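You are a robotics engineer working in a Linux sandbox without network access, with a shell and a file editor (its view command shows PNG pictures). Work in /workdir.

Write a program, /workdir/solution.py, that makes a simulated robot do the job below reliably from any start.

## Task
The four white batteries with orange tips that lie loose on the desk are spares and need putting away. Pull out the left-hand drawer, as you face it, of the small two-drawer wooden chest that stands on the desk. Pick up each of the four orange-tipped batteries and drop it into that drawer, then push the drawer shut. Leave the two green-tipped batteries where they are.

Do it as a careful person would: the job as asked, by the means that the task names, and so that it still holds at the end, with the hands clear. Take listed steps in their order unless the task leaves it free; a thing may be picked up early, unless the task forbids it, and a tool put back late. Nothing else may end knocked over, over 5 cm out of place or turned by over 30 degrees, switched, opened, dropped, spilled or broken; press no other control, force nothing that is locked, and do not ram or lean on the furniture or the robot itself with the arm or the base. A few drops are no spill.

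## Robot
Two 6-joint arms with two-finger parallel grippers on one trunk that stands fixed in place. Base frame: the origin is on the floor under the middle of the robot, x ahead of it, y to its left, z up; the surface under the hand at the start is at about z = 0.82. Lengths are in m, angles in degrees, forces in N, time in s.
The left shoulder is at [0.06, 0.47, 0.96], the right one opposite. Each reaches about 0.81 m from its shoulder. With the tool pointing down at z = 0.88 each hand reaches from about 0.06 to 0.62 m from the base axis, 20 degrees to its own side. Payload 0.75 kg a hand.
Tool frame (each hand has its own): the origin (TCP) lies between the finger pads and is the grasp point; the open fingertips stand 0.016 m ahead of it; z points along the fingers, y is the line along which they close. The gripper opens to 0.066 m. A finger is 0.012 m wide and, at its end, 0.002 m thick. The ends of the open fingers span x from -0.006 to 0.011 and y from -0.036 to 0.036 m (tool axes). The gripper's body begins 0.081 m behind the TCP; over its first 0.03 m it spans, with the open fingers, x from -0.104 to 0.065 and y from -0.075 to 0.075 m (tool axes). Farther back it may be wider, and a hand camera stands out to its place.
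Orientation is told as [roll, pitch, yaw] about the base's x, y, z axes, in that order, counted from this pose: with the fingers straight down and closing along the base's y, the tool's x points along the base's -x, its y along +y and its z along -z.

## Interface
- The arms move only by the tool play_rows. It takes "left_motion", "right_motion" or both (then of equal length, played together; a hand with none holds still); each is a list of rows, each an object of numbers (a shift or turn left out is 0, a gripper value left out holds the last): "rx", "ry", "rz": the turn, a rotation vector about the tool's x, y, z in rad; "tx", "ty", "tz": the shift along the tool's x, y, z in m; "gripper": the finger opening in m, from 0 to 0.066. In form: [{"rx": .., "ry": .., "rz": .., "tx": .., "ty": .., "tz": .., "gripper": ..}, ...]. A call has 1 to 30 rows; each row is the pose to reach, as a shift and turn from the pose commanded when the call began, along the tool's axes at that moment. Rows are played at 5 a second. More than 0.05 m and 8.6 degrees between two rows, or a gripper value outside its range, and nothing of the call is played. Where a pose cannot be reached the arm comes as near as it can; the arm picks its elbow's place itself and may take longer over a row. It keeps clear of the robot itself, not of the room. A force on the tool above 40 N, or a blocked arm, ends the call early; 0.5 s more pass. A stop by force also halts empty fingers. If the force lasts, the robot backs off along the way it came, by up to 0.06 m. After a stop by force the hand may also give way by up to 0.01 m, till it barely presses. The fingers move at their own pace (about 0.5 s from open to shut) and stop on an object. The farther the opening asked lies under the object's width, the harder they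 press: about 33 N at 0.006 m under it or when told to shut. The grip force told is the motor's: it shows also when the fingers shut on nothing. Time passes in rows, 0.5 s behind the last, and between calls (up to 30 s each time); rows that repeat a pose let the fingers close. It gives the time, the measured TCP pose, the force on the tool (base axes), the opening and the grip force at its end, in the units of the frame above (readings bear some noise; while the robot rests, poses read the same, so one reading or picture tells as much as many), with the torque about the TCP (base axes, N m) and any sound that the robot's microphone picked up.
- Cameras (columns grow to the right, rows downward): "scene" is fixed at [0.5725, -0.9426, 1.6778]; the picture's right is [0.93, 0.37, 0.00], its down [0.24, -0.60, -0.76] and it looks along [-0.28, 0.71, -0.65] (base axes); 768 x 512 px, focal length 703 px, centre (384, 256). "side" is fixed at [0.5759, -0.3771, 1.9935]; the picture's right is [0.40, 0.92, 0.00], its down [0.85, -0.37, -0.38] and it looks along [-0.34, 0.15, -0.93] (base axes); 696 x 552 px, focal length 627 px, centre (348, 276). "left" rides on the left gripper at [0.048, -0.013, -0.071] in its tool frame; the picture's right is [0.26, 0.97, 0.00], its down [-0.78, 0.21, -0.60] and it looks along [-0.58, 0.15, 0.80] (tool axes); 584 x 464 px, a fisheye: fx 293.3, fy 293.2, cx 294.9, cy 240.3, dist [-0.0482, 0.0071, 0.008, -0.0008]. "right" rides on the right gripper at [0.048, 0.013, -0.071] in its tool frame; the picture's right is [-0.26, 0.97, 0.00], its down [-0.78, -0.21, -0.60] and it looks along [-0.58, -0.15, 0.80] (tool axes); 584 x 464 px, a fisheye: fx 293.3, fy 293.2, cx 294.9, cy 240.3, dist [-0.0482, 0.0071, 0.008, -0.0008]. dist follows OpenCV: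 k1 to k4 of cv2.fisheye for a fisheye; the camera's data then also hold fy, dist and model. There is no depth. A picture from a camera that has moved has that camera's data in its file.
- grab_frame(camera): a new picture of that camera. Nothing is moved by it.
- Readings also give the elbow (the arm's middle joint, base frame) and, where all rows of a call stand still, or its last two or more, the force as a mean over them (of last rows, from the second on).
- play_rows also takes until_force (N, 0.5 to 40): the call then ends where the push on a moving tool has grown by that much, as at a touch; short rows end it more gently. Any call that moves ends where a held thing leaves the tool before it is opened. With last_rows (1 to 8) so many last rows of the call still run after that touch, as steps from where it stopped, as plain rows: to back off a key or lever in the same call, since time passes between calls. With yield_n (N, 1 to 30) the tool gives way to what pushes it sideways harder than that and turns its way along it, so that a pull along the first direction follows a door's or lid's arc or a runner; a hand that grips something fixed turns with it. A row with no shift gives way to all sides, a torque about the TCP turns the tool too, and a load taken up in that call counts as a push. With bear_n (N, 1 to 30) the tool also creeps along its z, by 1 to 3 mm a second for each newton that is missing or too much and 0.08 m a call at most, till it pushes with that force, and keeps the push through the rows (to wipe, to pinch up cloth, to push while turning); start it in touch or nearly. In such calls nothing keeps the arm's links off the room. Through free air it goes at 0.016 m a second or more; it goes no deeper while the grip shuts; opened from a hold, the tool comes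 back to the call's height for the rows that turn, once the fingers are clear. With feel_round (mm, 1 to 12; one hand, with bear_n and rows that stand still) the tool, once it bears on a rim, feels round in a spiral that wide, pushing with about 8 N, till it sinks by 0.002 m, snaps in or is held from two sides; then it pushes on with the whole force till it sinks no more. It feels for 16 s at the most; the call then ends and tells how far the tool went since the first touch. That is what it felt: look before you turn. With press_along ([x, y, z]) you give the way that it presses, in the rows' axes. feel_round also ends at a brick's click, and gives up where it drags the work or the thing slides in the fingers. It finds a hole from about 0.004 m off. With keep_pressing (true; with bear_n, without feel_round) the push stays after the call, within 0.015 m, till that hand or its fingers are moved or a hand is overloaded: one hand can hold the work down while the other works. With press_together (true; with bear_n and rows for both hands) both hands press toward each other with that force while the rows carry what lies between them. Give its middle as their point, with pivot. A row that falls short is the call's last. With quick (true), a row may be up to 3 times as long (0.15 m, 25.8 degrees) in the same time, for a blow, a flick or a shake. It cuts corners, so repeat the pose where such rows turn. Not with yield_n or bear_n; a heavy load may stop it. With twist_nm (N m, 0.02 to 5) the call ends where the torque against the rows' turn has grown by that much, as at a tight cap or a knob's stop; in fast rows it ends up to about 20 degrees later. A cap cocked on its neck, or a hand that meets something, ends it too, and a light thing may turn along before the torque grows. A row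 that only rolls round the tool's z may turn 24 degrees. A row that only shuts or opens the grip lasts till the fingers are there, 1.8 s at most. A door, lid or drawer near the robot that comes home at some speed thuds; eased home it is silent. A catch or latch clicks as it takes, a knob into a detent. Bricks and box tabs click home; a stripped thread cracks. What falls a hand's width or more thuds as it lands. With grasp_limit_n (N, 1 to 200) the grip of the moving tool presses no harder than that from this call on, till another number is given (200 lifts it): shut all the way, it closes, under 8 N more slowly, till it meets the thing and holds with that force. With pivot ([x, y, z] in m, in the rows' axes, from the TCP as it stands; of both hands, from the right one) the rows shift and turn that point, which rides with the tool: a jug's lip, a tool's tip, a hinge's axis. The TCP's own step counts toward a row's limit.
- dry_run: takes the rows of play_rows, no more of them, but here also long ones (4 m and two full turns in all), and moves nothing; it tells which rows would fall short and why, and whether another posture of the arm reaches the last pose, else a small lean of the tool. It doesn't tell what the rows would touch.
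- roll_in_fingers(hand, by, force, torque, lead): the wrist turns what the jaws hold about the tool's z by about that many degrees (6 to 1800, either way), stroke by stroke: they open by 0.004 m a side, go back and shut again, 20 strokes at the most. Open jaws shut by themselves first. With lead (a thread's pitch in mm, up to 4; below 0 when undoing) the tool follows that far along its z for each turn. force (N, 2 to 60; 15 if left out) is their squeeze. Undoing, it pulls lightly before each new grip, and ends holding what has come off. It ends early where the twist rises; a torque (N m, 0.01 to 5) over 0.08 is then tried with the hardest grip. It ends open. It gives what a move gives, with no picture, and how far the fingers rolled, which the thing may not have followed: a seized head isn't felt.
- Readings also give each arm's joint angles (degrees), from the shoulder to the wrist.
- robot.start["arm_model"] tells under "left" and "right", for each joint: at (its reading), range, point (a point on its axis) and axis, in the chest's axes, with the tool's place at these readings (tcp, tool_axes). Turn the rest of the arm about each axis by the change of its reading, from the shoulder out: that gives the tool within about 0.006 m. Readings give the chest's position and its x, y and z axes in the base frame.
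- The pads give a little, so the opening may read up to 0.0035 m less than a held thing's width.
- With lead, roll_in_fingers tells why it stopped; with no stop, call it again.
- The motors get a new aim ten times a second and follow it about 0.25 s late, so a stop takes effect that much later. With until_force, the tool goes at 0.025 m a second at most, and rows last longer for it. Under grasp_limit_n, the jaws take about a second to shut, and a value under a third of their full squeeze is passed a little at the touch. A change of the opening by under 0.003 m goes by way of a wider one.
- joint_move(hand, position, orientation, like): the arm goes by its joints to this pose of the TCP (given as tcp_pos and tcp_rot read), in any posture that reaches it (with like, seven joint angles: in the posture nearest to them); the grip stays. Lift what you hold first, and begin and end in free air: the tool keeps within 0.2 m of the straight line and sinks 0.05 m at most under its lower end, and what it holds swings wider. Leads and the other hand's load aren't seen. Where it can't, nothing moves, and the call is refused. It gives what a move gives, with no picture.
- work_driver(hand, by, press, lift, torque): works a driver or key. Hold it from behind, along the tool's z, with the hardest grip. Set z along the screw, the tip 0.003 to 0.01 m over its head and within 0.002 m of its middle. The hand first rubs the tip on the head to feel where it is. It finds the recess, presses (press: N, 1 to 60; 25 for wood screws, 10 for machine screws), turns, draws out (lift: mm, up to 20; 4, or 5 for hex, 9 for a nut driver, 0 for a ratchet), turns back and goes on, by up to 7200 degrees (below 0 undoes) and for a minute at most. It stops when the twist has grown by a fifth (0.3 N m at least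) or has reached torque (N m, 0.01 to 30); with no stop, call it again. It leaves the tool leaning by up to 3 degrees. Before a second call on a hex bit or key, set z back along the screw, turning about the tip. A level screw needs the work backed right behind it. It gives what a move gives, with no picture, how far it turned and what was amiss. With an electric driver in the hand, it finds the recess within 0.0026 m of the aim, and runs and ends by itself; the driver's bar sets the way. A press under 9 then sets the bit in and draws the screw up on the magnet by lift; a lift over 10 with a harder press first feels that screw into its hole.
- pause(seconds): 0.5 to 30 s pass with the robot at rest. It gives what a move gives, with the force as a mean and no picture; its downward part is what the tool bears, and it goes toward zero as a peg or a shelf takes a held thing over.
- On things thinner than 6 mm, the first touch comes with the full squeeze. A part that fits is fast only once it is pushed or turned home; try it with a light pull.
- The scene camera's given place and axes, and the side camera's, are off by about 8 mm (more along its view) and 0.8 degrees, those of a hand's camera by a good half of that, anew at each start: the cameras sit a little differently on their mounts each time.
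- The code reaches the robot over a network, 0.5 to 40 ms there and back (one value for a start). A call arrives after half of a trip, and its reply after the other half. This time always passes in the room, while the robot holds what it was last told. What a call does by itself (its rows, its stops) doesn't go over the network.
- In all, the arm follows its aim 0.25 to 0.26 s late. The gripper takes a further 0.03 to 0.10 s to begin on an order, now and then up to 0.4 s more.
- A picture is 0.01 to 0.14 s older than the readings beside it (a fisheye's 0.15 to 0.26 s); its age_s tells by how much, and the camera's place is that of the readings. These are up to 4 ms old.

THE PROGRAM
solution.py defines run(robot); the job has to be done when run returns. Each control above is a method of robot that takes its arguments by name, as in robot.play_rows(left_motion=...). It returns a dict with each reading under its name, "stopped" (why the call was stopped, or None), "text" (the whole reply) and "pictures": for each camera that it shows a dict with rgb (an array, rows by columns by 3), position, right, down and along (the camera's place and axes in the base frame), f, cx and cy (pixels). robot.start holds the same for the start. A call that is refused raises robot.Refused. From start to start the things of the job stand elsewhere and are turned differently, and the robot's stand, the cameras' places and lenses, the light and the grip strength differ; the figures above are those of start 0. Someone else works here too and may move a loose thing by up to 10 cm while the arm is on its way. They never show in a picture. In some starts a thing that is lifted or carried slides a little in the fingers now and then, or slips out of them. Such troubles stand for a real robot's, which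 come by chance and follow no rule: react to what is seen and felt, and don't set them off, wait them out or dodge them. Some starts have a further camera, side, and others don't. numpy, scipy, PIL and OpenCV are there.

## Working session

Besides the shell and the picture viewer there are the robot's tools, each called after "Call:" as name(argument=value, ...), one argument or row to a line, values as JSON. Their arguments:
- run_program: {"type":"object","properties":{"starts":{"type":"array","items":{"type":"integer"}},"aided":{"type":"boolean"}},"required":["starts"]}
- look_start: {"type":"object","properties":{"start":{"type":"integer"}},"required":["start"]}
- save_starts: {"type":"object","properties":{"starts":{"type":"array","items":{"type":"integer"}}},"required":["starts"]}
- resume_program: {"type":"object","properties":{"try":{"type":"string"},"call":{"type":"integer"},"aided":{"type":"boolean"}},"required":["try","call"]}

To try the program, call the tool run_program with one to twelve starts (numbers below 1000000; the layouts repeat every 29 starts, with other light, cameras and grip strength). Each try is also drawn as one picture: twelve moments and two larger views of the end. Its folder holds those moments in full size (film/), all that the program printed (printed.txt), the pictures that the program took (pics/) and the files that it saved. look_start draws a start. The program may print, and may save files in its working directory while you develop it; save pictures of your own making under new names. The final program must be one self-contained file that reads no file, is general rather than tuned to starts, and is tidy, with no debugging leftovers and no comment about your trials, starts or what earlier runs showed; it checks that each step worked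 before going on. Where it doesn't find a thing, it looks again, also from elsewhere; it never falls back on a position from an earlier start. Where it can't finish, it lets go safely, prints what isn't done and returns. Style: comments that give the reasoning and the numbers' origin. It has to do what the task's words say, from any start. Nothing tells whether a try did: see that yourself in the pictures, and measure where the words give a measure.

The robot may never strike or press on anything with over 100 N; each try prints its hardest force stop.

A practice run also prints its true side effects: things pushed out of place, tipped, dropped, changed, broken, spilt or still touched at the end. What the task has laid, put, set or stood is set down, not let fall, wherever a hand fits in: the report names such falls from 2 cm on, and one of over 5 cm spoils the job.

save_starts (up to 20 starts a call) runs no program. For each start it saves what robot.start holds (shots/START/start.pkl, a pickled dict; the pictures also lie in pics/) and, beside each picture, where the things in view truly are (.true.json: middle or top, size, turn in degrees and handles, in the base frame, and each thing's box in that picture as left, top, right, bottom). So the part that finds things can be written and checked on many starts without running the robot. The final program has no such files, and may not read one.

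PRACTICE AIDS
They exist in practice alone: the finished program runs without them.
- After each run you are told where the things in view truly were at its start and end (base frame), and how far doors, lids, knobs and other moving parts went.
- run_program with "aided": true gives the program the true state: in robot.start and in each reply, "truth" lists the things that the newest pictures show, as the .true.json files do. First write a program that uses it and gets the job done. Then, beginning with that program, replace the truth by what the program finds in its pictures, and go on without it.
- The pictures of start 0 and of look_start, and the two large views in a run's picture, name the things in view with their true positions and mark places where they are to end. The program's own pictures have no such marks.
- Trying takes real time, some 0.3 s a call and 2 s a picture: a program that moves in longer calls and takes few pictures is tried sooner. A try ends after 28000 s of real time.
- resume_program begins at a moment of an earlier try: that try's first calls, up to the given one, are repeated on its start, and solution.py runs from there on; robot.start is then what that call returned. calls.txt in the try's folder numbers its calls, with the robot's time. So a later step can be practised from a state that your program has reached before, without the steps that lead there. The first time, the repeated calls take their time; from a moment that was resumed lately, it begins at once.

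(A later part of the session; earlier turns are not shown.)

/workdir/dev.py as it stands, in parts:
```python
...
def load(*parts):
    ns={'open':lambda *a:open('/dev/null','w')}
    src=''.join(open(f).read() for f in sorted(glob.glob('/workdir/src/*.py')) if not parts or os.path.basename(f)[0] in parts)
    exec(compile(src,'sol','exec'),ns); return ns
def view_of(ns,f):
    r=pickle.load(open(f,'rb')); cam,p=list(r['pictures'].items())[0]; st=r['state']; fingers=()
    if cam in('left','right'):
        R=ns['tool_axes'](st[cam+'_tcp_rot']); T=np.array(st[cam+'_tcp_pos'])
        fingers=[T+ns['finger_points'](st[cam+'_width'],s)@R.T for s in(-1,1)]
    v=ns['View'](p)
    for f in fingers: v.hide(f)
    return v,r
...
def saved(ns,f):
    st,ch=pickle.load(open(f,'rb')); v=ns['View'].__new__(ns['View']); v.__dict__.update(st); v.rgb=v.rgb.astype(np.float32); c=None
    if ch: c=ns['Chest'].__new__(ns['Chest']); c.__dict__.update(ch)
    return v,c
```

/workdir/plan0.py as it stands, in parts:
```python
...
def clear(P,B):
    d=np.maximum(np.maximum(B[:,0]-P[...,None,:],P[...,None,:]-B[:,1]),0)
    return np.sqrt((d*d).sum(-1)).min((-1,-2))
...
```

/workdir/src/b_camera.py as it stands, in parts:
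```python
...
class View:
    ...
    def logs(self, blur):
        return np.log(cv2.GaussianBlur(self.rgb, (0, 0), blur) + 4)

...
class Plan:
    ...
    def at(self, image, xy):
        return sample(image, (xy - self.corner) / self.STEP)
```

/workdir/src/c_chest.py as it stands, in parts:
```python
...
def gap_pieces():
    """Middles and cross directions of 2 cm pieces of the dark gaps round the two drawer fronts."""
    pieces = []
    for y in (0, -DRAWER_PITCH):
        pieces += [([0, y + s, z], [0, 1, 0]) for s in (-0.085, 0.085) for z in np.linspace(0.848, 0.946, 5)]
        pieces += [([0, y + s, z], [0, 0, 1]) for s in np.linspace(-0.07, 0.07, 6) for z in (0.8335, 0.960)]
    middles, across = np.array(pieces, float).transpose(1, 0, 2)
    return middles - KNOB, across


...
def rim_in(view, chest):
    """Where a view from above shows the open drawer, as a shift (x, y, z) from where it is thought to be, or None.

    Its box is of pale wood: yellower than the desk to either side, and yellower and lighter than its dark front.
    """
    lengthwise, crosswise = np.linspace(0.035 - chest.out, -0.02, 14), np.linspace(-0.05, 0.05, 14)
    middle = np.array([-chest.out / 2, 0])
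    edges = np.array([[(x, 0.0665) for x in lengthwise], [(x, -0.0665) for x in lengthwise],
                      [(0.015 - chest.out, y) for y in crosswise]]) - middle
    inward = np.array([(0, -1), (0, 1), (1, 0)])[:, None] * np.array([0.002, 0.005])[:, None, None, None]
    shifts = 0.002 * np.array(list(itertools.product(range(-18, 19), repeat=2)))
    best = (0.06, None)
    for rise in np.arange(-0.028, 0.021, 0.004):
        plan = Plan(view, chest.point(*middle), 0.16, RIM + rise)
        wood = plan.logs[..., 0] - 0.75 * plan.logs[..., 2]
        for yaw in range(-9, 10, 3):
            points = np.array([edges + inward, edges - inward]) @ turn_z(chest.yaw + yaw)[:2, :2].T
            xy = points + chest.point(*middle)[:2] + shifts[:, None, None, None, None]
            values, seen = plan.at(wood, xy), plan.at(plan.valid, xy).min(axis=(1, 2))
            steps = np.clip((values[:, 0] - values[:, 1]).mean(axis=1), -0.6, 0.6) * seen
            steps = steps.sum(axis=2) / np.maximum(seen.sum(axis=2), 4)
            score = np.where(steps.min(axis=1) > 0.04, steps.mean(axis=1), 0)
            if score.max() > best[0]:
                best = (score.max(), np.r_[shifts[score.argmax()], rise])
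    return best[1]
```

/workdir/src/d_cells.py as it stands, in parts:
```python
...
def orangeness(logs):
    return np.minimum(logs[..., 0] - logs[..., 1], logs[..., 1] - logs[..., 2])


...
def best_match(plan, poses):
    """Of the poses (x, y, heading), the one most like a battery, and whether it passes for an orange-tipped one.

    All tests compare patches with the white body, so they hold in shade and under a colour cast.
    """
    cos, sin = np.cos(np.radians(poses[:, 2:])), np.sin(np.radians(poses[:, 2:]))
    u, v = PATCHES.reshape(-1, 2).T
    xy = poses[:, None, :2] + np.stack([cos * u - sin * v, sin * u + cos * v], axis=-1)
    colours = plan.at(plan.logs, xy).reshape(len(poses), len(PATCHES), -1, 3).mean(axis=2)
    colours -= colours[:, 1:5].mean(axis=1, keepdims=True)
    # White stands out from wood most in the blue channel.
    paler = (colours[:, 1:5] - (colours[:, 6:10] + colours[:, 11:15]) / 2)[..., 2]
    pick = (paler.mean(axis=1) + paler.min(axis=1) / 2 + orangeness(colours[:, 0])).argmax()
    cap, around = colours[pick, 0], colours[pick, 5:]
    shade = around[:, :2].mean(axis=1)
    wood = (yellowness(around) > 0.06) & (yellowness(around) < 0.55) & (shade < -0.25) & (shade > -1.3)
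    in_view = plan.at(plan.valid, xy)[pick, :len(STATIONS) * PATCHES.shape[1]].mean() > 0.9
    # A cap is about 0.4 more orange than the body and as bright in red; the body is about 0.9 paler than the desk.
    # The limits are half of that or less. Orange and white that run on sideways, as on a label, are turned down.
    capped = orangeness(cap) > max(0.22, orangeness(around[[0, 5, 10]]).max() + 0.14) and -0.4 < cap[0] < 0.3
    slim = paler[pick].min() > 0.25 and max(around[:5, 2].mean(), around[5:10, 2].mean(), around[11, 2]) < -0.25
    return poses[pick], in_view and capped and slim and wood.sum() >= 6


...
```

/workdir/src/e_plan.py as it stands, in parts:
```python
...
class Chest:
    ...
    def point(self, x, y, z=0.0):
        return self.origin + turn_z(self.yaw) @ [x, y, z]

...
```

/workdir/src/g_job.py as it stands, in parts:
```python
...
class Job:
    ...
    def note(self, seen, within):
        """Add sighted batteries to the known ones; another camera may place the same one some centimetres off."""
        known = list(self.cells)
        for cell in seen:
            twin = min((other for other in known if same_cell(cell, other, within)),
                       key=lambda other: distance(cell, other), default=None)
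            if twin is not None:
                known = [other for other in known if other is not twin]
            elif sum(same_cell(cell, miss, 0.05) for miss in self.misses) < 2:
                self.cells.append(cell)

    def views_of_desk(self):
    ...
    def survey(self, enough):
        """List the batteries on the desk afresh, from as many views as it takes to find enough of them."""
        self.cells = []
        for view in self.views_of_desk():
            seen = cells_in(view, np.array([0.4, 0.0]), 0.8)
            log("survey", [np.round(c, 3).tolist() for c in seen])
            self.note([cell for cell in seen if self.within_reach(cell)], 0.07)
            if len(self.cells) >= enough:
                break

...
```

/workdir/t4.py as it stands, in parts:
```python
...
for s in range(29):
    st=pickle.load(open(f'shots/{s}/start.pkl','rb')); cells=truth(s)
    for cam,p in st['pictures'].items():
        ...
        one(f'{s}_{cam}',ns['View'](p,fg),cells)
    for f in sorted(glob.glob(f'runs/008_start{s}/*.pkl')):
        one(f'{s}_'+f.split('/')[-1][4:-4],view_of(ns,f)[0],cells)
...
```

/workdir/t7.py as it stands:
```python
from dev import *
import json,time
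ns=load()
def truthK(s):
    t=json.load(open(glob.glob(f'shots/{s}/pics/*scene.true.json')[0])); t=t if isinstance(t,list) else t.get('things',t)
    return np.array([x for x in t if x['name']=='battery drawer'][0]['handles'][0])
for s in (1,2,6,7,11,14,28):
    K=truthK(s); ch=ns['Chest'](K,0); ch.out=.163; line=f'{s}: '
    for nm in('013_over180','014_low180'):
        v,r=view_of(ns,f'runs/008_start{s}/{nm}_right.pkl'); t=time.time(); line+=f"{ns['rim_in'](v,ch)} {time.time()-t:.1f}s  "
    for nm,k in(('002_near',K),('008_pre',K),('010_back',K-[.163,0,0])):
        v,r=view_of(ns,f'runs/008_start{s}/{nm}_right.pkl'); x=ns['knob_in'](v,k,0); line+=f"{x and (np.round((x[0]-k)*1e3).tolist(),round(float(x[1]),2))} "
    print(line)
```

View /workdir/tmp/m.png

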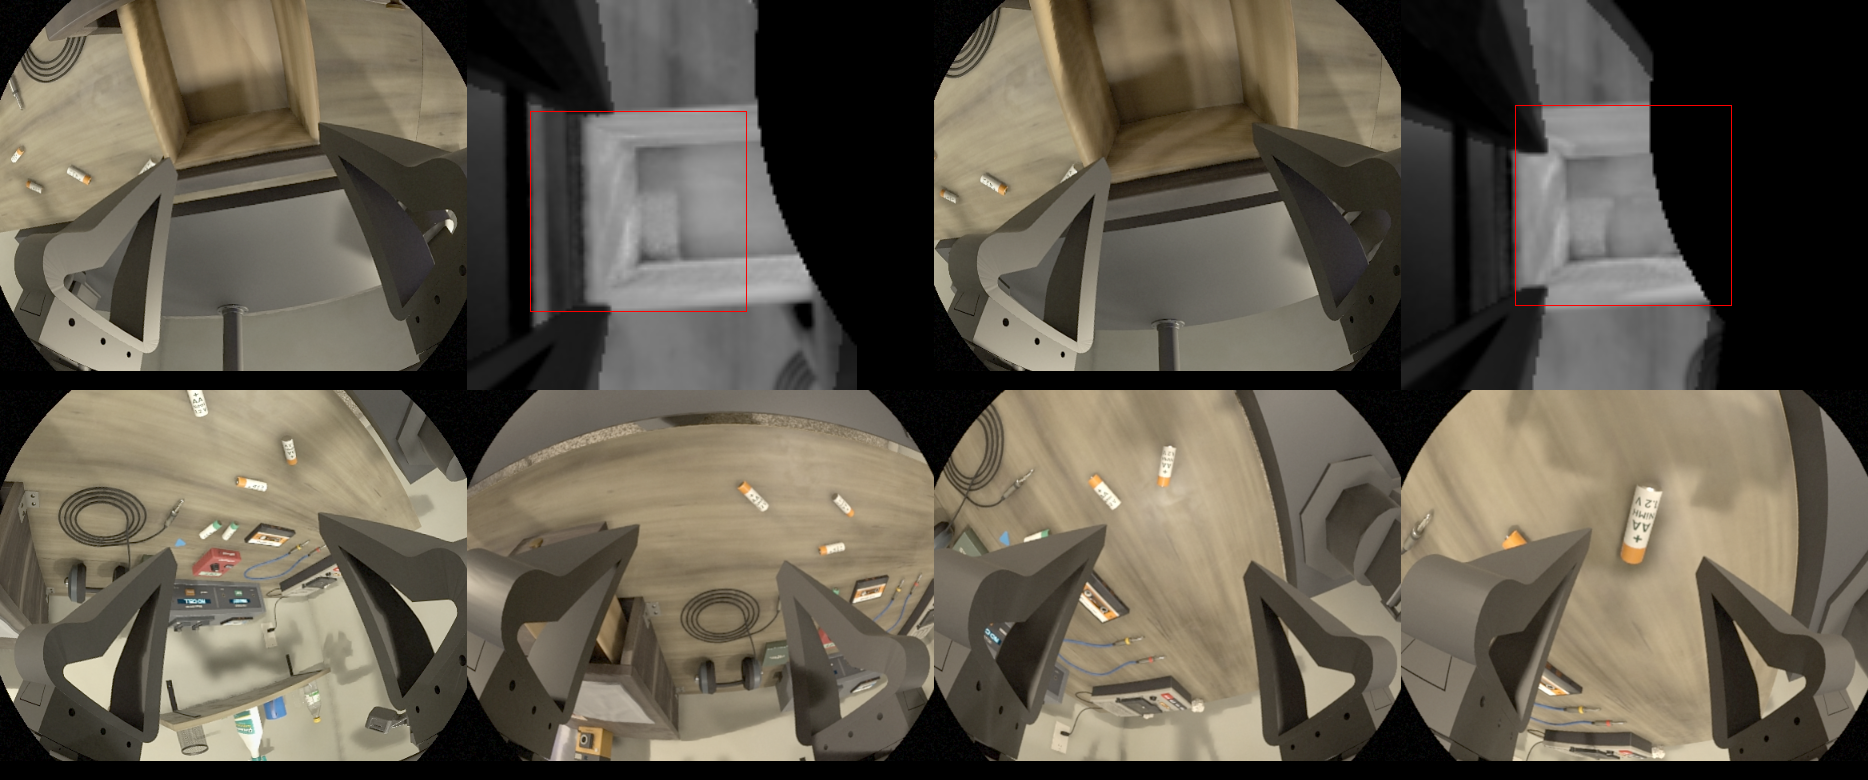

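```bash
cd /workdir && python - <<'E'
s=open('src/c_chest.py').read()
s=s.replace("""        wood = plan.logs[..., 0] - 0.75 * plan.logs[..., 2]
""","""        wood = plan.logs[..., 0] - 0.75 * plan.logs[..., 2]
        # Cut off below the desk's own level, so that the desk's edge against the dark counts for little.
        inside = np.median(plan.at(wood, chest.point(*middle)[:2] + shifts))
        wood = np.clip(wood, inside - 0.4, inside + 0.1)
""").replace("steps = np.clip((values[:, 0] - values[:, 1]).mean(axis=1), -0.6, 0.6) * seen","steps = (values[:, 0] - values[:, 1]).mean(axis=1) * seen")
open('src/c_chest.py','w').write(s)
E
cat > t9.py <<'E'
from dev import *
import json
src=''.join(open(f).read() for f in sorted(glob.glob('src/*.py')))
src=src.replace("    return poses[pick], in_view and capped and slim and wood.sum() >= 6","""    DBG[:]=[orangeness(cap), orangeness(cap)-orangeness(around[[0,5,10]]).max(), cap[0], paler[pick].min(), around[:5,2].mean(), around[5:10,2].mean(), around[10,2], around[11,2], wood.sum(), np.ptp(colours[pick,1:5,2]), orangeness(colours[pick,1:5]).max(), orangeness(around).max(), np.ptp(around[:5,2]),np.ptp(around[5:10,2])]
    return poses[pick], in_view and capped and slim and wood.sum() >= 6""").replace("            cells.append(cell)\n    return cells","            cells.append(cell); ALL.append((cell,list(DBG)))\n    return cells")
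ns={'open':lambda *a:open('/dev/null','w'),'DBG':[],'ALL':[]}; exec(src,ns)
for f in ('runs/010_start1/v024.pkl','runs/010_start1/v026.pkl'): print(ns['rim_in'](*saved(ns,f)))
exec(open('t7.py').read().split('for s in')[0].split('ns=load()')[1])
for s in (1,2,6,7,11,14,28):
    K=truthK(s); ch=ns['Chest'](K,0); ch.out=.163; print(s,[ns['rim_in'](view_of(ns,f'runs/008_start{s}/{nm}_right.pkl')[0],ch) for nm in('013_over180','014_low180')])
X=[];Y=[];T=[]
def add(tag,v,K):
    ns['ALL'].clear(); ns['cells_in'](v,np.array([.4,.1]),.55)
    for c,d in ns['ALL']: X.append(d); Y.append(c[0]<K[0]+.015 and c[1]<K[1]+.52); T.append((tag,c.round(2)))
for f in sorted(glob.glob('runs/010_start1/v*.pkl')): add(f[-7:],saved(ns,f)[0],truthK(1))
for s in range(29):
    st=pickle.load(open(f'shots/{s}/start.pkl','rb'))
    for cam,p in st['pictures'].items(): add(f'{s}{cam}',ns['View'](p),truthK(s))
    for f in sorted(glob.glob(f'runs/008_start{s}/*.pkl')): add(f[9:],view_of(ns,f)[0],truthK(s))
X=np.array(X);Y=np.array(Y); np.set_printoptions(precision=2,suppress=True,linewidth=170)
print('orange alone capR palemin fl1 fl2 endcap endtail wood ptpbody bodyorange aroundorange ptp1 ptp2'); print(Y.sum()); print(np.percentile(X[Y],[0,1,5,50,95,99,100],axis=0))
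for t,x in list(zip([t for t,y in zip(T,Y) if not y],X[~Y]))[-16:]: print(x,*t)
print((~Y).sum())
E
python t9.py
```

```text
[0.014 0.008 0.   ]
[ 0.01   0.006 -0.004]
1 [array([0.002, 0.002, 0.   ]), array([ 0.   ,  0.002, -0.004])]
2 [array([-0.002,  0.002,  0.   ]), array([ 0.  ,  0.  , -0.02])]
6 [array([ 0.006,  0.   , -0.004]), array([ 0.006,  0.   , -0.012])]
7 [array([ 0.006, -0.01 , -0.008]), array([ 0.006, -0.01 , -0.024])]
11 [array([-0.006,  0.012, -0.008]), array([-0.004,  0.01 , -0.016])]
14 [array([ 0.008, -0.008,  0.008]), array([ 0.01 , -0.008,  0.   ])]
28 [array([ 0.008, -0.014,  0.004]), array([ 0.008, -0.012, -0.004])]
orange alone capR palemin fl1 fl2 endcap endtail wood ptpbody bodyorange aroundorange ptp1 ptp2
675
[[ 0.23  0.14 -0.33  0.28 -2.32 -2.01 -2.53 -3.29  6.    0.01 -0.    0.05  0.01  0.02]
 [ 0.29  0.19 -0.28  0.51 -1.37 -1.35 -1.48 -1.57  8.    0.02 -0.    0.06  0.02  0.03]
 [ 0.33  0.23 -0.21  0.59 -1.21 -1.21 -1.14 -1.26 11.    0.03 -0.    0.07  0.04  0.04]
 [ 0.42  0.33 -0.07  0.86 -0.88 -0.9  -0.82 -0.83 12.    0.07  0.01  0.1   0.13  0.12]
 [ 0.47  0.38  0.01  1.1  -0.57 -0.64 -0.56 -0.59 12.    0.18  0.03  0.17  0.41  0.44]
 [ 0.49  0.4   0.06  1.19 -0.39 -0.53 -0.39 -0.5  12.    0.38  0.07  0.23  0.69  0.77]
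 [ 0.5   0.41  0.09  1.75 -0.36 -0.42 -0.32 -0.43 12.    0.84  0.13  0.37  4.17  1.18]]
[ 0.33  0.16  0.03  0.55 -0.94 -0.72 -0.78 -0.79  9.    0.38  0.05  0.34  1.18  0.41] 246.pkl [  0.45   0.48 126.  ]
[ 0.36  0.25 -0.02  0.25 -0.73 -0.64 -0.69 -0.81  9.    0.49  0.09  0.3   1.13  0.67] 259.pkl [  0.45   0.48 132.  ]
[ 0.33  0.16  0.01  0.57 -0.92 -0.72 -0.77 -0.79  9.    0.35  0.06  0.34  1.16  0.39] 283.pkl [  0.46   0.48 126.  ]
[ 0.35  0.22  0.16  0.38 -0.86 -0.58 -0.88 -0.91  7.    0.44  0.07  0.37  1.13  0.69] 285.pkl [  0.48   0.47 132.  ]
[ 0.33  0.16 -0.04  0.53 -0.91 -0.76 -0.75 -0.78  9.    0.41  0.06  0.33  1.23  0.38] 296.pkl [  0.45   0.48 126.  ]
[ 0.4   0.23 -0.07  0.54 -0.66 -0.94 -1.89 -0.88  6.    0.42  0.04  0.38  0.89  1.15] 309.pkl [  0.48   0.44 252.  ]
[ 0.31  0.17 -0.08  0.63 -0.7  -0.85 -2.01 -0.7   9.    0.27  0.01  0.33  0.79  0.9 ] 311.pkl [  0.48   0.45 258.  ]
[ 0.32  0.19 -0.14  0.45 -0.7  -0.7  -0.69 -0.82  9.    0.38  0.05  0.27  0.9   0.55] 313.pkl [  0.47   0.48 132.  ]
[ 0.34  0.26 -0.04  0.25 -0.76 -0.62 -0.67 -0.84  8.    0.46  0.1   0.29  1.24  0.69] 320.pkl [  0.45   0.48 132.  ]
[ 0.31  0.19 -0.08  0.64 -0.68 -0.96 -2.07 -0.66  9.    0.23  0.02  0.31  0.82  0.93] 324.pkl [  0.48   0.45 258.  ]
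[ 0.33  0.28  0.21  0.36 -0.39 -0.74 -0.81 -0.29  6.    0.4   0.05  0.11  0.45  0.64] 3side [  0.79   0.46 246.  ]
[ 0.3   0.21 -0.32  0.34 -0.78 -0.72 -0.82 -1.04  9.    0.41  0.07  0.29  1.22  1.04] 9scene [  0.53   0.47 126.  ]
[ 0.34  0.2  -0.05  0.83 -0.82 -1.19 -1.74 -0.72  7.    0.38  0.05  0.37  0.71  1.23] start14/005_high_left.pkl [  0.46   0.36 252.  ]
[ 0.43  0.27  0.21  0.31 -1.2  -0.4  -0.65 -0.67  6.    1.1   0.11  0.16  0.49  1.39] 18side [  0.5    0.47 138.  ]
[ 0.34  0.15 -0.18  0.51 -1.02 -0.77 -0.89 -0.71  6.    0.3   0.09  0.37  1.02  0.91] 22scene [  0.5    0.44 120.  ]
[ 0.35  0.23 -0.32  0.57 -0.84 -0.82 -0.85 -0.94  9.    0.38  0.04  0.34  1.18  0.94] 25scene [  0.55   0.46 126.  ]
36
```

```bash
cd /workdir && ls && ls runs && wc -l src/*.py && cat src/a_head.py src/b_camera.py
```

```text
ba.py
chk.py
crop.py
dev.py
dump.py
geo.py
gridcrop.py
gview.py
lib0.py
lib1.py
mont.py
pics
plan0.py
plan1.py
runs
sheet.py
shots
solution.py
src
start0
summ.py
t1.py
t2.py
t3.py
t4.py
t5.py
t6.py
t7.py
t8.py
t9.py
tmp
003_start0
004_start3
005_start3
006_start3
007_start3
008_start1
008_start11
008_start14
008_start2
008_start24
008_start28
008_start6
008_start7
009_start1
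010_start1
   48 src/a_head.py
  112 src/b_camera.py
  140 src/c_chest.py
   80 src/d_cells.py
  114 src/e_plan.py
  121 src/f_arm.py
  392 src/g_job.py
 1007 total
"""Put the four orange-tipped batteries into the left-hand drawer of the small chest."""
import collections
import itertools

import cv2
import numpy as np
from scipy.optimize import least_squares
from scipy.spatial.transform import Rotation

DESK = 0.82
UP = np.array([0.0, 0.0, 1.0])
KNOB = np.array([-0.0155, 0.0, 0.897])
KNOB_RADIUS = 0.010
DRAWER_PITCH = 0.185
TRAVEL = 0.165
CELL_HEIGHT = DESK + 0.007
WIDE = 0.066


def distance(a, b):
    return float(np.hypot(a[0] - b[0], a[1] - b[1]))


def wrapped(degrees):
    return (degrees + 180) % 360 - 180


def direction(degrees):
    return np.array([np.cos(np.radians(degrees)), np.sin(np.radians(degrees))])


def heading(vector):
    return np.degrees(np.arctan2(vector[..., 1], vector[..., 0]))
RIM = 0.943
LINK = 0.303
HAND_LENGTH = 0.2
REACH = 0.59
TOUCH = DESK + 0.016
HOVER = 0.045
TRANSIT = 1.03
DROP_HEIGHT = 0.90
KNOB_LEAN = 50
WANTED = 4
LOG = open("log.txt", "w")


def log(*items):
    print(*[np.round(i, 4).tolist() if isinstance(i, (np.ndarray, float)) else i for i in items], file=LOG, flush=True)


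def turn_z(degrees):
    return Rotation.from_euler("z", degrees, degrees=True).as_matrix()


def tool_axes(roll_pitch_yaw):
    return Rotation.from_euler("xyz", roll_pitch_yaw, degrees=True).as_matrix() @ np.diag([-1.0, 1.0, -1.0])


def finger_points(width, side):
    """Outline of one finger in tool axes: a wedge that widens from its tip to the rail."""
    points = []
    for z in np.linspace(0.016, -0.072, 10):
        half = np.interp(-z, [-0.016, 0.040, 0.072], [0.006, 0.022, 0.022])
        thick = np.interp(-z, [-0.016, 0.035], [0.002, 0.027])
        points += [(x + 0.003, side * (width / 2 + y), z) for x in (-half, half) for y in (0, thick)]
    return np.array(points)


class View:
    """A picture with its camera's place. Colours are kept as logarithms, so that shade and colour cast only add."""

    def __init__(self, picture):
        self.lens = {key: picture.get(key) for key in ("f", "fy", "cx", "cy", "dist")}
        self.fisheye = picture.get("model") == "fisheye"
        self.place = np.array(picture["position"], float)
        self.axes = np.array([picture["right"], picture["down"], picture["along"]], float).T
        self.rgb = np.asarray(picture["rgb"], np.float32)
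        self.valid = np.ones(self.rgb.shape[:2], np.uint8)
        if self.fisheye:
            rows, columns = np.indices(self.valid.shape)
            self.valid[np.hypot(columns - self.lens["cx"], rows - self.lens["cy"]) > 300] = 0

    def hide(self, points):
        outline = cv2.convexHull(np.clip(self.pixels(points), -2000, 2000).astype(np.int32))
        cv2.fillConvexPoly(self.valid, outline, 0)

    def logs(self, blur):
        return np.log(cv2.GaussianBlur(self.rgb, (0, 0), blur) + 4)

    def lens_map(self, q):
        """Pixels of points given in the camera's own axes."""
        lens = self.lens
        if self.fisheye:
            r = np.hypot(q[..., 0], q[..., 1]) + 1e-12
            angle = np.arctan2(r, q[..., 2])
            scale = angle * np.polyval([*lens["dist"][::-1], 1], angle**2) / r
        else:
            scale = 1 / np.maximum(q[..., 2], 1e-3)
        return q[..., :2] * scale[..., None] * [lens["f"], lens["fy"] or lens["f"]] + [lens["cx"] - 0.5, lens["cy"] - 0.5]

    def pixels(self, points):
        return self.lens_map((np.asarray(points) - self.place) @ self.axes)

    def ray(self, pixel):
        """Unit direction, in the base frame, in which a pixel looks."""
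        lens = self.lens
        q = (np.asarray(pixel) + 0.5 - [lens["cx"], lens["cy"]]) / [lens["f"], lens["fy"] or lens["f"]]
        r = np.hypot(*q) + 1e-12
        angle = r if self.fisheye else np.arctan(r)
        for _ in range(8 if self.fisheye else 0):
            angle = r / np.polyval([*lens["dist"][::-1], 1], angle**2)
        return self.axes @ np.r_[q / r * np.sin(angle), np.cos(angle)]


def sample(image, pixels):
    """Image values at fractional pixels (any array of column, row pairs); 0 outside the image."""
    grid = np.asarray(pixels, np.float32)
    flat = grid.reshape(-1, grid.shape[-2], 2)
    values = cv2.remap(image, flat[..., 0], flat[..., 1], cv2.INTER_LINEAR)
    return values.reshape(grid.shape[:-1] + image.shape[2:])


def edge_strength(view):
    logs = view.logs(1.2)
    slope = np.hypot(cv2.Sobel(logs, -1, 1, 0), cv2.Sobel(logs, -1, 0, 1))
    return np.tanh(np.linalg.norm(slope, axis=2))


def mount_error(view, edges, tcp, axes):
    """How far a hand camera sits from its stated place (tool axes), from where it sees the wide-open fingers."""
    corners = np.array([[0.0165, 0.049, -0.020], [0.009, 0.0325, 0.016], [-0.0017, 0.033, 0.016], [-0.013, 0.033, -0.040]])
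    outline = np.vstack([np.linspace(a, b, n) for a, b, n in zip(corners, corners[1:], (12, 5, 14))])
    outline = np.vstack([outline, outline * [1, -1, 1]])
    error = np.zeros(3)
    for step in (0.0015, 0.0003):
        trials = error + step * np.array(list(itertools.product(range(-9, 10), repeat=3)))
        error = trials[sample(edges, view.pixels(tcp + (outline - trials[:, None]) @ axes.T)).mean(axis=1).argmax()]
    return error


class Plan:
    """A view redrawn from straight above, true for things at one height. Columns run along x and rows along y."""

    STEP = 0.002

    def __init__(self, view, middle, radius, height):
        steps = np.arange(-radius, radius, self.STEP)
        self.corner = np.asarray(middle[:2]) - radius
        x, y = np.meshgrid(middle[0] + steps, middle[1] + steps)
        self.points = np.stack([x, y, np.full_like(x, height)], axis=-1)
        pixels = view.pixels(self.points)
        rays = self.points - view.place
        # Beyond 70 degrees from the vertical, a small tilt of the camera misplaces things too much.
        steep = -rays[..., 2] > 0.34 * np.linalg.norm(rays, axis=2)
        self.valid = (sample(view.valid, pixels) * steep).astype(np.uint8)
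        pixels_per_step = self.STEP * view.lens["f"] / np.linalg.norm(np.r_[middle[:2], height] - view.place)
        self.logs = sample(view.logs(max(0.5, 0.4 * pixels_per_step)), pixels)

    def at(self, image, xy):
        return sample(image, (xy - self.corner) / self.STEP)
```

```bash
cd /workdir && cat src/c_chest.py src/d_cells.py
```

```text
def brass_spots(view):
    """Round spots that are yellower than all round them, strongest first, as (pixel, radius in pixels)."""
    yellow = yellowness(view.logs(1.2))
    radii = (5, 7, 10, 14, 19, 26)
    scores = []
    for radius in radii:
        ring = np.zeros((4 * radius + 1,) * 2, np.uint8)
        cv2.circle(ring, (2 * radius,) * 2, int(1.9 * radius), 1)
        around = cv2.dilate(cv2.GaussianBlur(yellow, (0, 0), 0.3 * radius), ring)
        scores.append(cv2.GaussianBlur(yellow, (0, 0), 0.5 * radius) - around)
    best, size = np.max(scores, axis=0) * view.valid, np.argmax(scores, axis=0)
    spots = []
    while best.max() > 0.1 and len(spots) < 10:
        row, column = np.unravel_index(best.argmax(), best.shape)
        radius = radii[size[row, column]]
        window = cv2.circle(np.zeros_like(view.valid), (int(column), int(row)), int(1.9 * radius), 1, -1) > 0
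        level = yellow[row, column] - 0.6 * (yellow[row, column] - np.percentile(yellow[window], 25))
        _, labels = cv2.connectedComponents((window & (yellow > level)).astype(np.uint8))
        rows, columns = np.nonzero(labels == labels[row, column])
        spots.append((np.array([columns.mean(), rows.mean()]), np.sqrt(len(rows) / np.pi)))
        best[window] = 0
    return spots


def gap_pieces():
    """Middles and cross directions of 2 cm pieces of the dark gaps round the two drawer fronts."""
    pieces = []
    for y in (0, -DRAWER_PITCH):
        pieces += [([0, y + s, z], [0, 1, 0]) for s in (-0.085, 0.085) for z in np.linspace(0.848, 0.946, 5)]
        pieces += [([0, y + s, z], [0, 0, 1]) for s in np.linspace(-0.07, 0.07, 6) for z in (0.8335, 0.960)]
    middles, across = np.array(pieces, float).transpose(1, 0, 2)
    return middles - KNOB, across


def fit_front(view, knob, axes, spots):
    """Refine the left knob's place and the chest's axes, as this camera sees them, on the knobs and the gaps.

    Also gives the share of the visible gap pieces that lie where the fit has them.
    """
    middles, across = gap_pieces()
    along = np.cross(across, [1, 0, 0])
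    light = view.logs(0.8).mean(axis=2)
    spot_rays = np.array([view.ray(pixel) for pixel, _ in spots])
    knobs = np.array([[0, 0, 0], [0, -DRAWER_PITCH, 0]])

    def on_plane(rays, depth, knob, axes):
        eye, rays = (view.place - knob) @ axes, rays @ axes
        return eye + rays * ((depth - eye[0]) / np.maximum(rays[:, 0], 1e-3))[:, None]

    for search in (10, 6, 3, 3):
        steps = np.arange(-search - 4, search + 5)
        grid = (middles[:, None, None] + 0.001 * steps[:, None, None] * across[:, None, None]
                + np.linspace(-0.01, 0.01, 11)[:, None] * along[:, None, None])
        pixels = view.pixels(knob + grid @ axes.T)
        seen = sample(view.valid, pixels).min(axis=(1, 2)) > 0
        profile = sample(light, pixels).mean(axis=2)
        depth = np.minimum(profile[:, :-8], profile[:, 8:]) - profile[:, 4:-4]
        shift = 0.001 * (depth.argmax(axis=1) - search)
        found = seen & (depth.max(axis=1) > 0.06)
        gap_rays = (knob + (middles + shift[:, None] * across) @ axes.T - view.place)[found]
        apart = np.linalg.norm(on_plane(spot_rays, 0, knob, axes) - knobs[:, None], axis=2)
        matched = apart.min(axis=1) < 0.025
        knob_rays = spot_rays[apart.argmin(axis=1)[matched]]

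        def misfit(change):
            new = knob + change[:3], Rotation.from_rotvec(change[3:]).as_matrix() @ axes
            gaps = ((on_plane(gap_rays, -KNOB[0], *new) - middles[found]) * across[found]).sum(axis=1)
            heads = (on_plane(knob_rays, 0, *new) - knobs[matched])[:, 1:].ravel()
            return np.r_[gaps / 0.001, heads / 0.001, new[1][:2, 2] / 0.07, change / 0.2]

        change = least_squares(misfit, np.zeros(6), loss="soft_l1", x_scale=0.01).x
        knob, axes = knob + change[:3], Rotation.from_rotvec(change[3:]).as_matrix() @ axes
    share = (found & (abs(shift) < 0.0021)).sum() / max(seen.sum(), 12) if matched[0] else 0
    return knob, axes, share


def chest_in(view):
    """The left knob and the chest's axes from a view that shows both knobs, or None."""
    spots = brass_spots(view)
    best = (None, None, 0.5)
    for (left, left_size), (right, right_size) in itertools.permutations(spots, 2):
        rays = np.array([view.ray(left), view.ray(right)])
        if rays[:, 2].max() > -0.05:
            continue
        # Both knobs are equally high, which gives their directions' lengths but for a common scale.
        rays /= -rays[:, 2:]
        rays *= DRAWER_PITCH / np.linalg.norm(rays[0] - rays[1])
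        side = (rays[0] - rays[1]) / DRAWER_PITCH
        axes = np.array([np.cross(side, UP), side, UP]).T
        ranges = np.linalg.norm(rays, axis=1)
        sizes = np.array([left_size, right_size]) * ranges / view.lens["f"] / KNOB_RADIUS
        level = abs(view.place[2] + rays[0, 2] - KNOB[2]) < 0.02 + 0.12 * ranges[0]
        if level and rays[0] @ axes[:, 0] > 0.03 and sizes.min() > 0.55 and sizes.max() < 1.6:
            best = max(best, fit_front(view, view.place + rays[0], axes, spots), key=lambda fit: fit[2])
    return None if best[0] is None else best


def knob_in(view, knob, yaw):
    """The left knob as a view shows it, given roughly where it is and how the chest is turned; None if unseen."""
    reach = np.linalg.norm(knob - view.place)
    spots = [(pixel, size) for pixel, size in brass_spots(view) if size > 0.25 * KNOB_RADIUS * view.lens["f"] / reach]
    places = [view.place + reach * view.ray(pixel) for pixel, size in spots
              if 0.6 < size * reach / view.lens["f"] / KNOB_RADIUS < 1.5]
    nearest = min(places, key=lambda place: np.linalg.norm(place - knob), default=None)
    if nearest is None or np.linalg.norm(nearest - knob) > 0.05:
        return None
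    fitted, _, share = fit_front(view, nearest, turn_z(yaw), spots)
    return (fitted if share > 0.8 else nearest), share


def rim_in(view, chest):
    """Where a view from above shows the open drawer, as a shift (x, y, z) from where it is thought to be, or None.

    Its box is of pale wood: yellower than the desk to either side, and yellower and lighter than its dark front.
    """
    lengthwise, crosswise = np.linspace(0.035 - chest.out, -0.02, 14), np.linspace(-0.05, 0.05, 14)
    middle = np.array([-chest.out / 2, 0])
    edges = np.array([[(x, 0.0665) for x in lengthwise], [(x, -0.0665) for x in lengthwise],
                      [(0.015 - chest.out, y) for y in crosswise]]) - middle
    inward = np.array([(0, -1), (0, 1), (1, 0)])[:, None] * np.array([0.002, 0.005])[:, None, None, None]
    shifts = 0.002 * np.array(list(itertools.product(range(-18, 19), repeat=2)))
    best = (0.06, None)
    for rise in np.arange(-0.028, 0.021, 0.004):
        plan = Plan(view, chest.point(*middle), 0.16, RIM + rise)
        wood = plan.logs[..., 0] - 0.75 * plan.logs[..., 2]
        # Cut off below the desk's own level, so that the desk's edge against the dark counts for little.
        inside = np.median(plan.at(wood, chest.point(*middle)[:2] + shifts))
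        wood = np.clip(wood, inside - 0.4, inside + 0.1)
        for yaw in range(-9, 10, 3):
            points = np.array([edges + inward, edges - inward]) @ turn_z(chest.yaw + yaw)[:2, :2].T
            xy = points + chest.point(*middle)[:2] + shifts[:, None, None, None, None]
            values, seen = plan.at(wood, xy), plan.at(plan.valid, xy).min(axis=(1, 2))
            steps = (values[:, 0] - values[:, 1]).mean(axis=1) * seen
            steps = steps.sum(axis=2) / np.maximum(seen.sum(axis=2), 4)
            score = np.where(steps.min(axis=1) > 0.04, steps.mean(axis=1), 0)
            if score.max() > best[0]:
                best = (score.max(), np.r_[shifts[score.argmax()], rise])
    return best[1]


def patch(along, across):
    return np.array(list(itertools.product(np.linspace(*along, 4), np.linspace(*across, 4)))) / 1000


# Patches on and round a battery, in mm from its middle, cap first: five stations along it, the desk to either side
# of each (16 mm out, since a slanted view widens the 14 mm body to over 20 mm), and the desk beyond both ends.
STATIONS = ((15, 23), (4, 10), (-5, 2), (-14, -7), (-23, -16))
PATCHES = np.array([patch(along, across) for across in ((-5, 5), (14, 18), (-18, -14)) for along in STATIONS]
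                   + [patch(along, (-5, 5)) for along in ((33, 37), (-37, -33))])


def orangeness(logs):
    return np.minimum(logs[..., 0] - logs[..., 1], logs[..., 1] - logs[..., 2])


def yellowness(logs):
    return (logs[..., 0] + logs[..., 1]) / 2 - logs[..., 2]


def orange_spots(plan, least):
    """Places of cap-sized orange spots, strongest first."""
    if not plan.valid.any():
        return []
    orange = cv2.GaussianBlur(orangeness(plan.logs - np.median(plan.logs[plan.valid > 0], axis=0)), (0, 0), 1.5)
    spots = cv2.morphologyEx(orange, cv2.MORPH_TOPHAT, np.ones((15, 15), np.uint8)) * plan.valid
    peaks = (spots > least) & (spots == cv2.dilate(spots, np.ones((7, 7), np.uint8)))
    return plan.points[peaks][np.argsort(-spots[peaks]), :2]


def best_match(plan, poses):
    """Of the poses (x, y, heading), the one most like a battery, and whether it passes for an orange-tipped one.

    All tests compare patches with the white body, so they hold in shade and under a colour cast.
    """
    cos, sin = np.cos(np.radians(poses[:, 2:])), np.sin(np.radians(poses[:, 2:]))
    u, v = PATCHES.reshape(-1, 2).T
    xy = poses[:, None, :2] + np.stack([cos * u - sin * v, sin * u + cos * v], axis=-1)
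    colours = plan.at(plan.logs, xy).reshape(len(poses), len(PATCHES), -1, 3).mean(axis=2)
    colours -= colours[:, 1:5].mean(axis=1, keepdims=True)
    # White stands out from wood most in the blue channel.
    paler = (colours[:, 1:5] - (colours[:, 6:10] + colours[:, 11:15]) / 2)[..., 2]
    pick = (paler.mean(axis=1) + paler.min(axis=1) / 2 + orangeness(colours[:, 0])).argmax()
    cap, around = colours[pick, 0], colours[pick, 5:]
    shade = around[:, :2].mean(axis=1)
    wood = (yellowness(around) > 0.06) & (yellowness(around) < 0.55) & (shade < -0.25) & (shade > -1.3)
    in_view = plan.at(plan.valid, xy)[pick, :len(STATIONS) * PATCHES.shape[1]].mean() > 0.9
    # A cap is about 0.4 more orange than the body and as bright in red; the body is about 0.9 paler than the desk.
    # The limits are half of that or less. Orange and white that run on sideways, as on a label, are turned down.
    capped = orangeness(cap) > max(0.22, orangeness(around[[0, 5, 10]]).max() + 0.14) and -0.4 < cap[0] < 0.3
    slim = paler[pick].min() > 0.25 and max(around[:5, 2].mean(), around[5:10, 2].mean(), around[11, 2]) < -0.25
    return poses[pick], in_view and capped and slim and wood.sum() >= 6


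def cells_in(view, middle, radius):
    """The orange-tipped batteries that lie on the desk round a place, as (x, y, heading of the cap)."""
    plan = Plan(view, middle, radius, CELL_HEIGHT)
    headings = np.arange(0, 360, 6)
    to_middle = -0.019 * np.c_[np.cos(np.radians(headings)), np.sin(np.radians(headings))]
    nudges = np.array(list(itertools.product(range(-3, 4), repeat=3))) * [0.0012, 0.0012, 2]
    cells = []
    for cap in orange_spots(plan, 0.1)[:60]:
        rough, _ = best_match(plan, np.c_[cap + to_middle, headings])
        cell, passes = best_match(plan, rough + nudges)
        if passes and all(distance(cell, other) > 0.012 for other in cells):
            cells.append(cell)
    return cells


def bare_margin(view, middle):
    """A plan of the desk round a place, and for each of its points the distance to whatever isn't bare wood."""
    plan = Plan(view, middle, 0.3, DESK)
    logs = cv2.GaussianBlur(plan.logs, (0, 0), 1)
    near = (plan.valid > 0) & (np.linalg.norm(plan.points[..., :2] - middle[:2], axis=2) < 0.15)
    logs -= np.median(logs[near], axis=0)
    # Shade makes the wood darker and a little yellower; grey, white, black and coloured things fall outside that.
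    yellow, light = yellowness(logs), logs.mean(axis=2)
    bare = (yellow > -0.12) & (yellow < 0.35) & (light > -1.1) & (light < 0.5) & (plan.valid > 0)
    return plan, Plan.STEP * cv2.distanceTransform(bare.astype(np.uint8), cv2.DIST_L2, 5)
```

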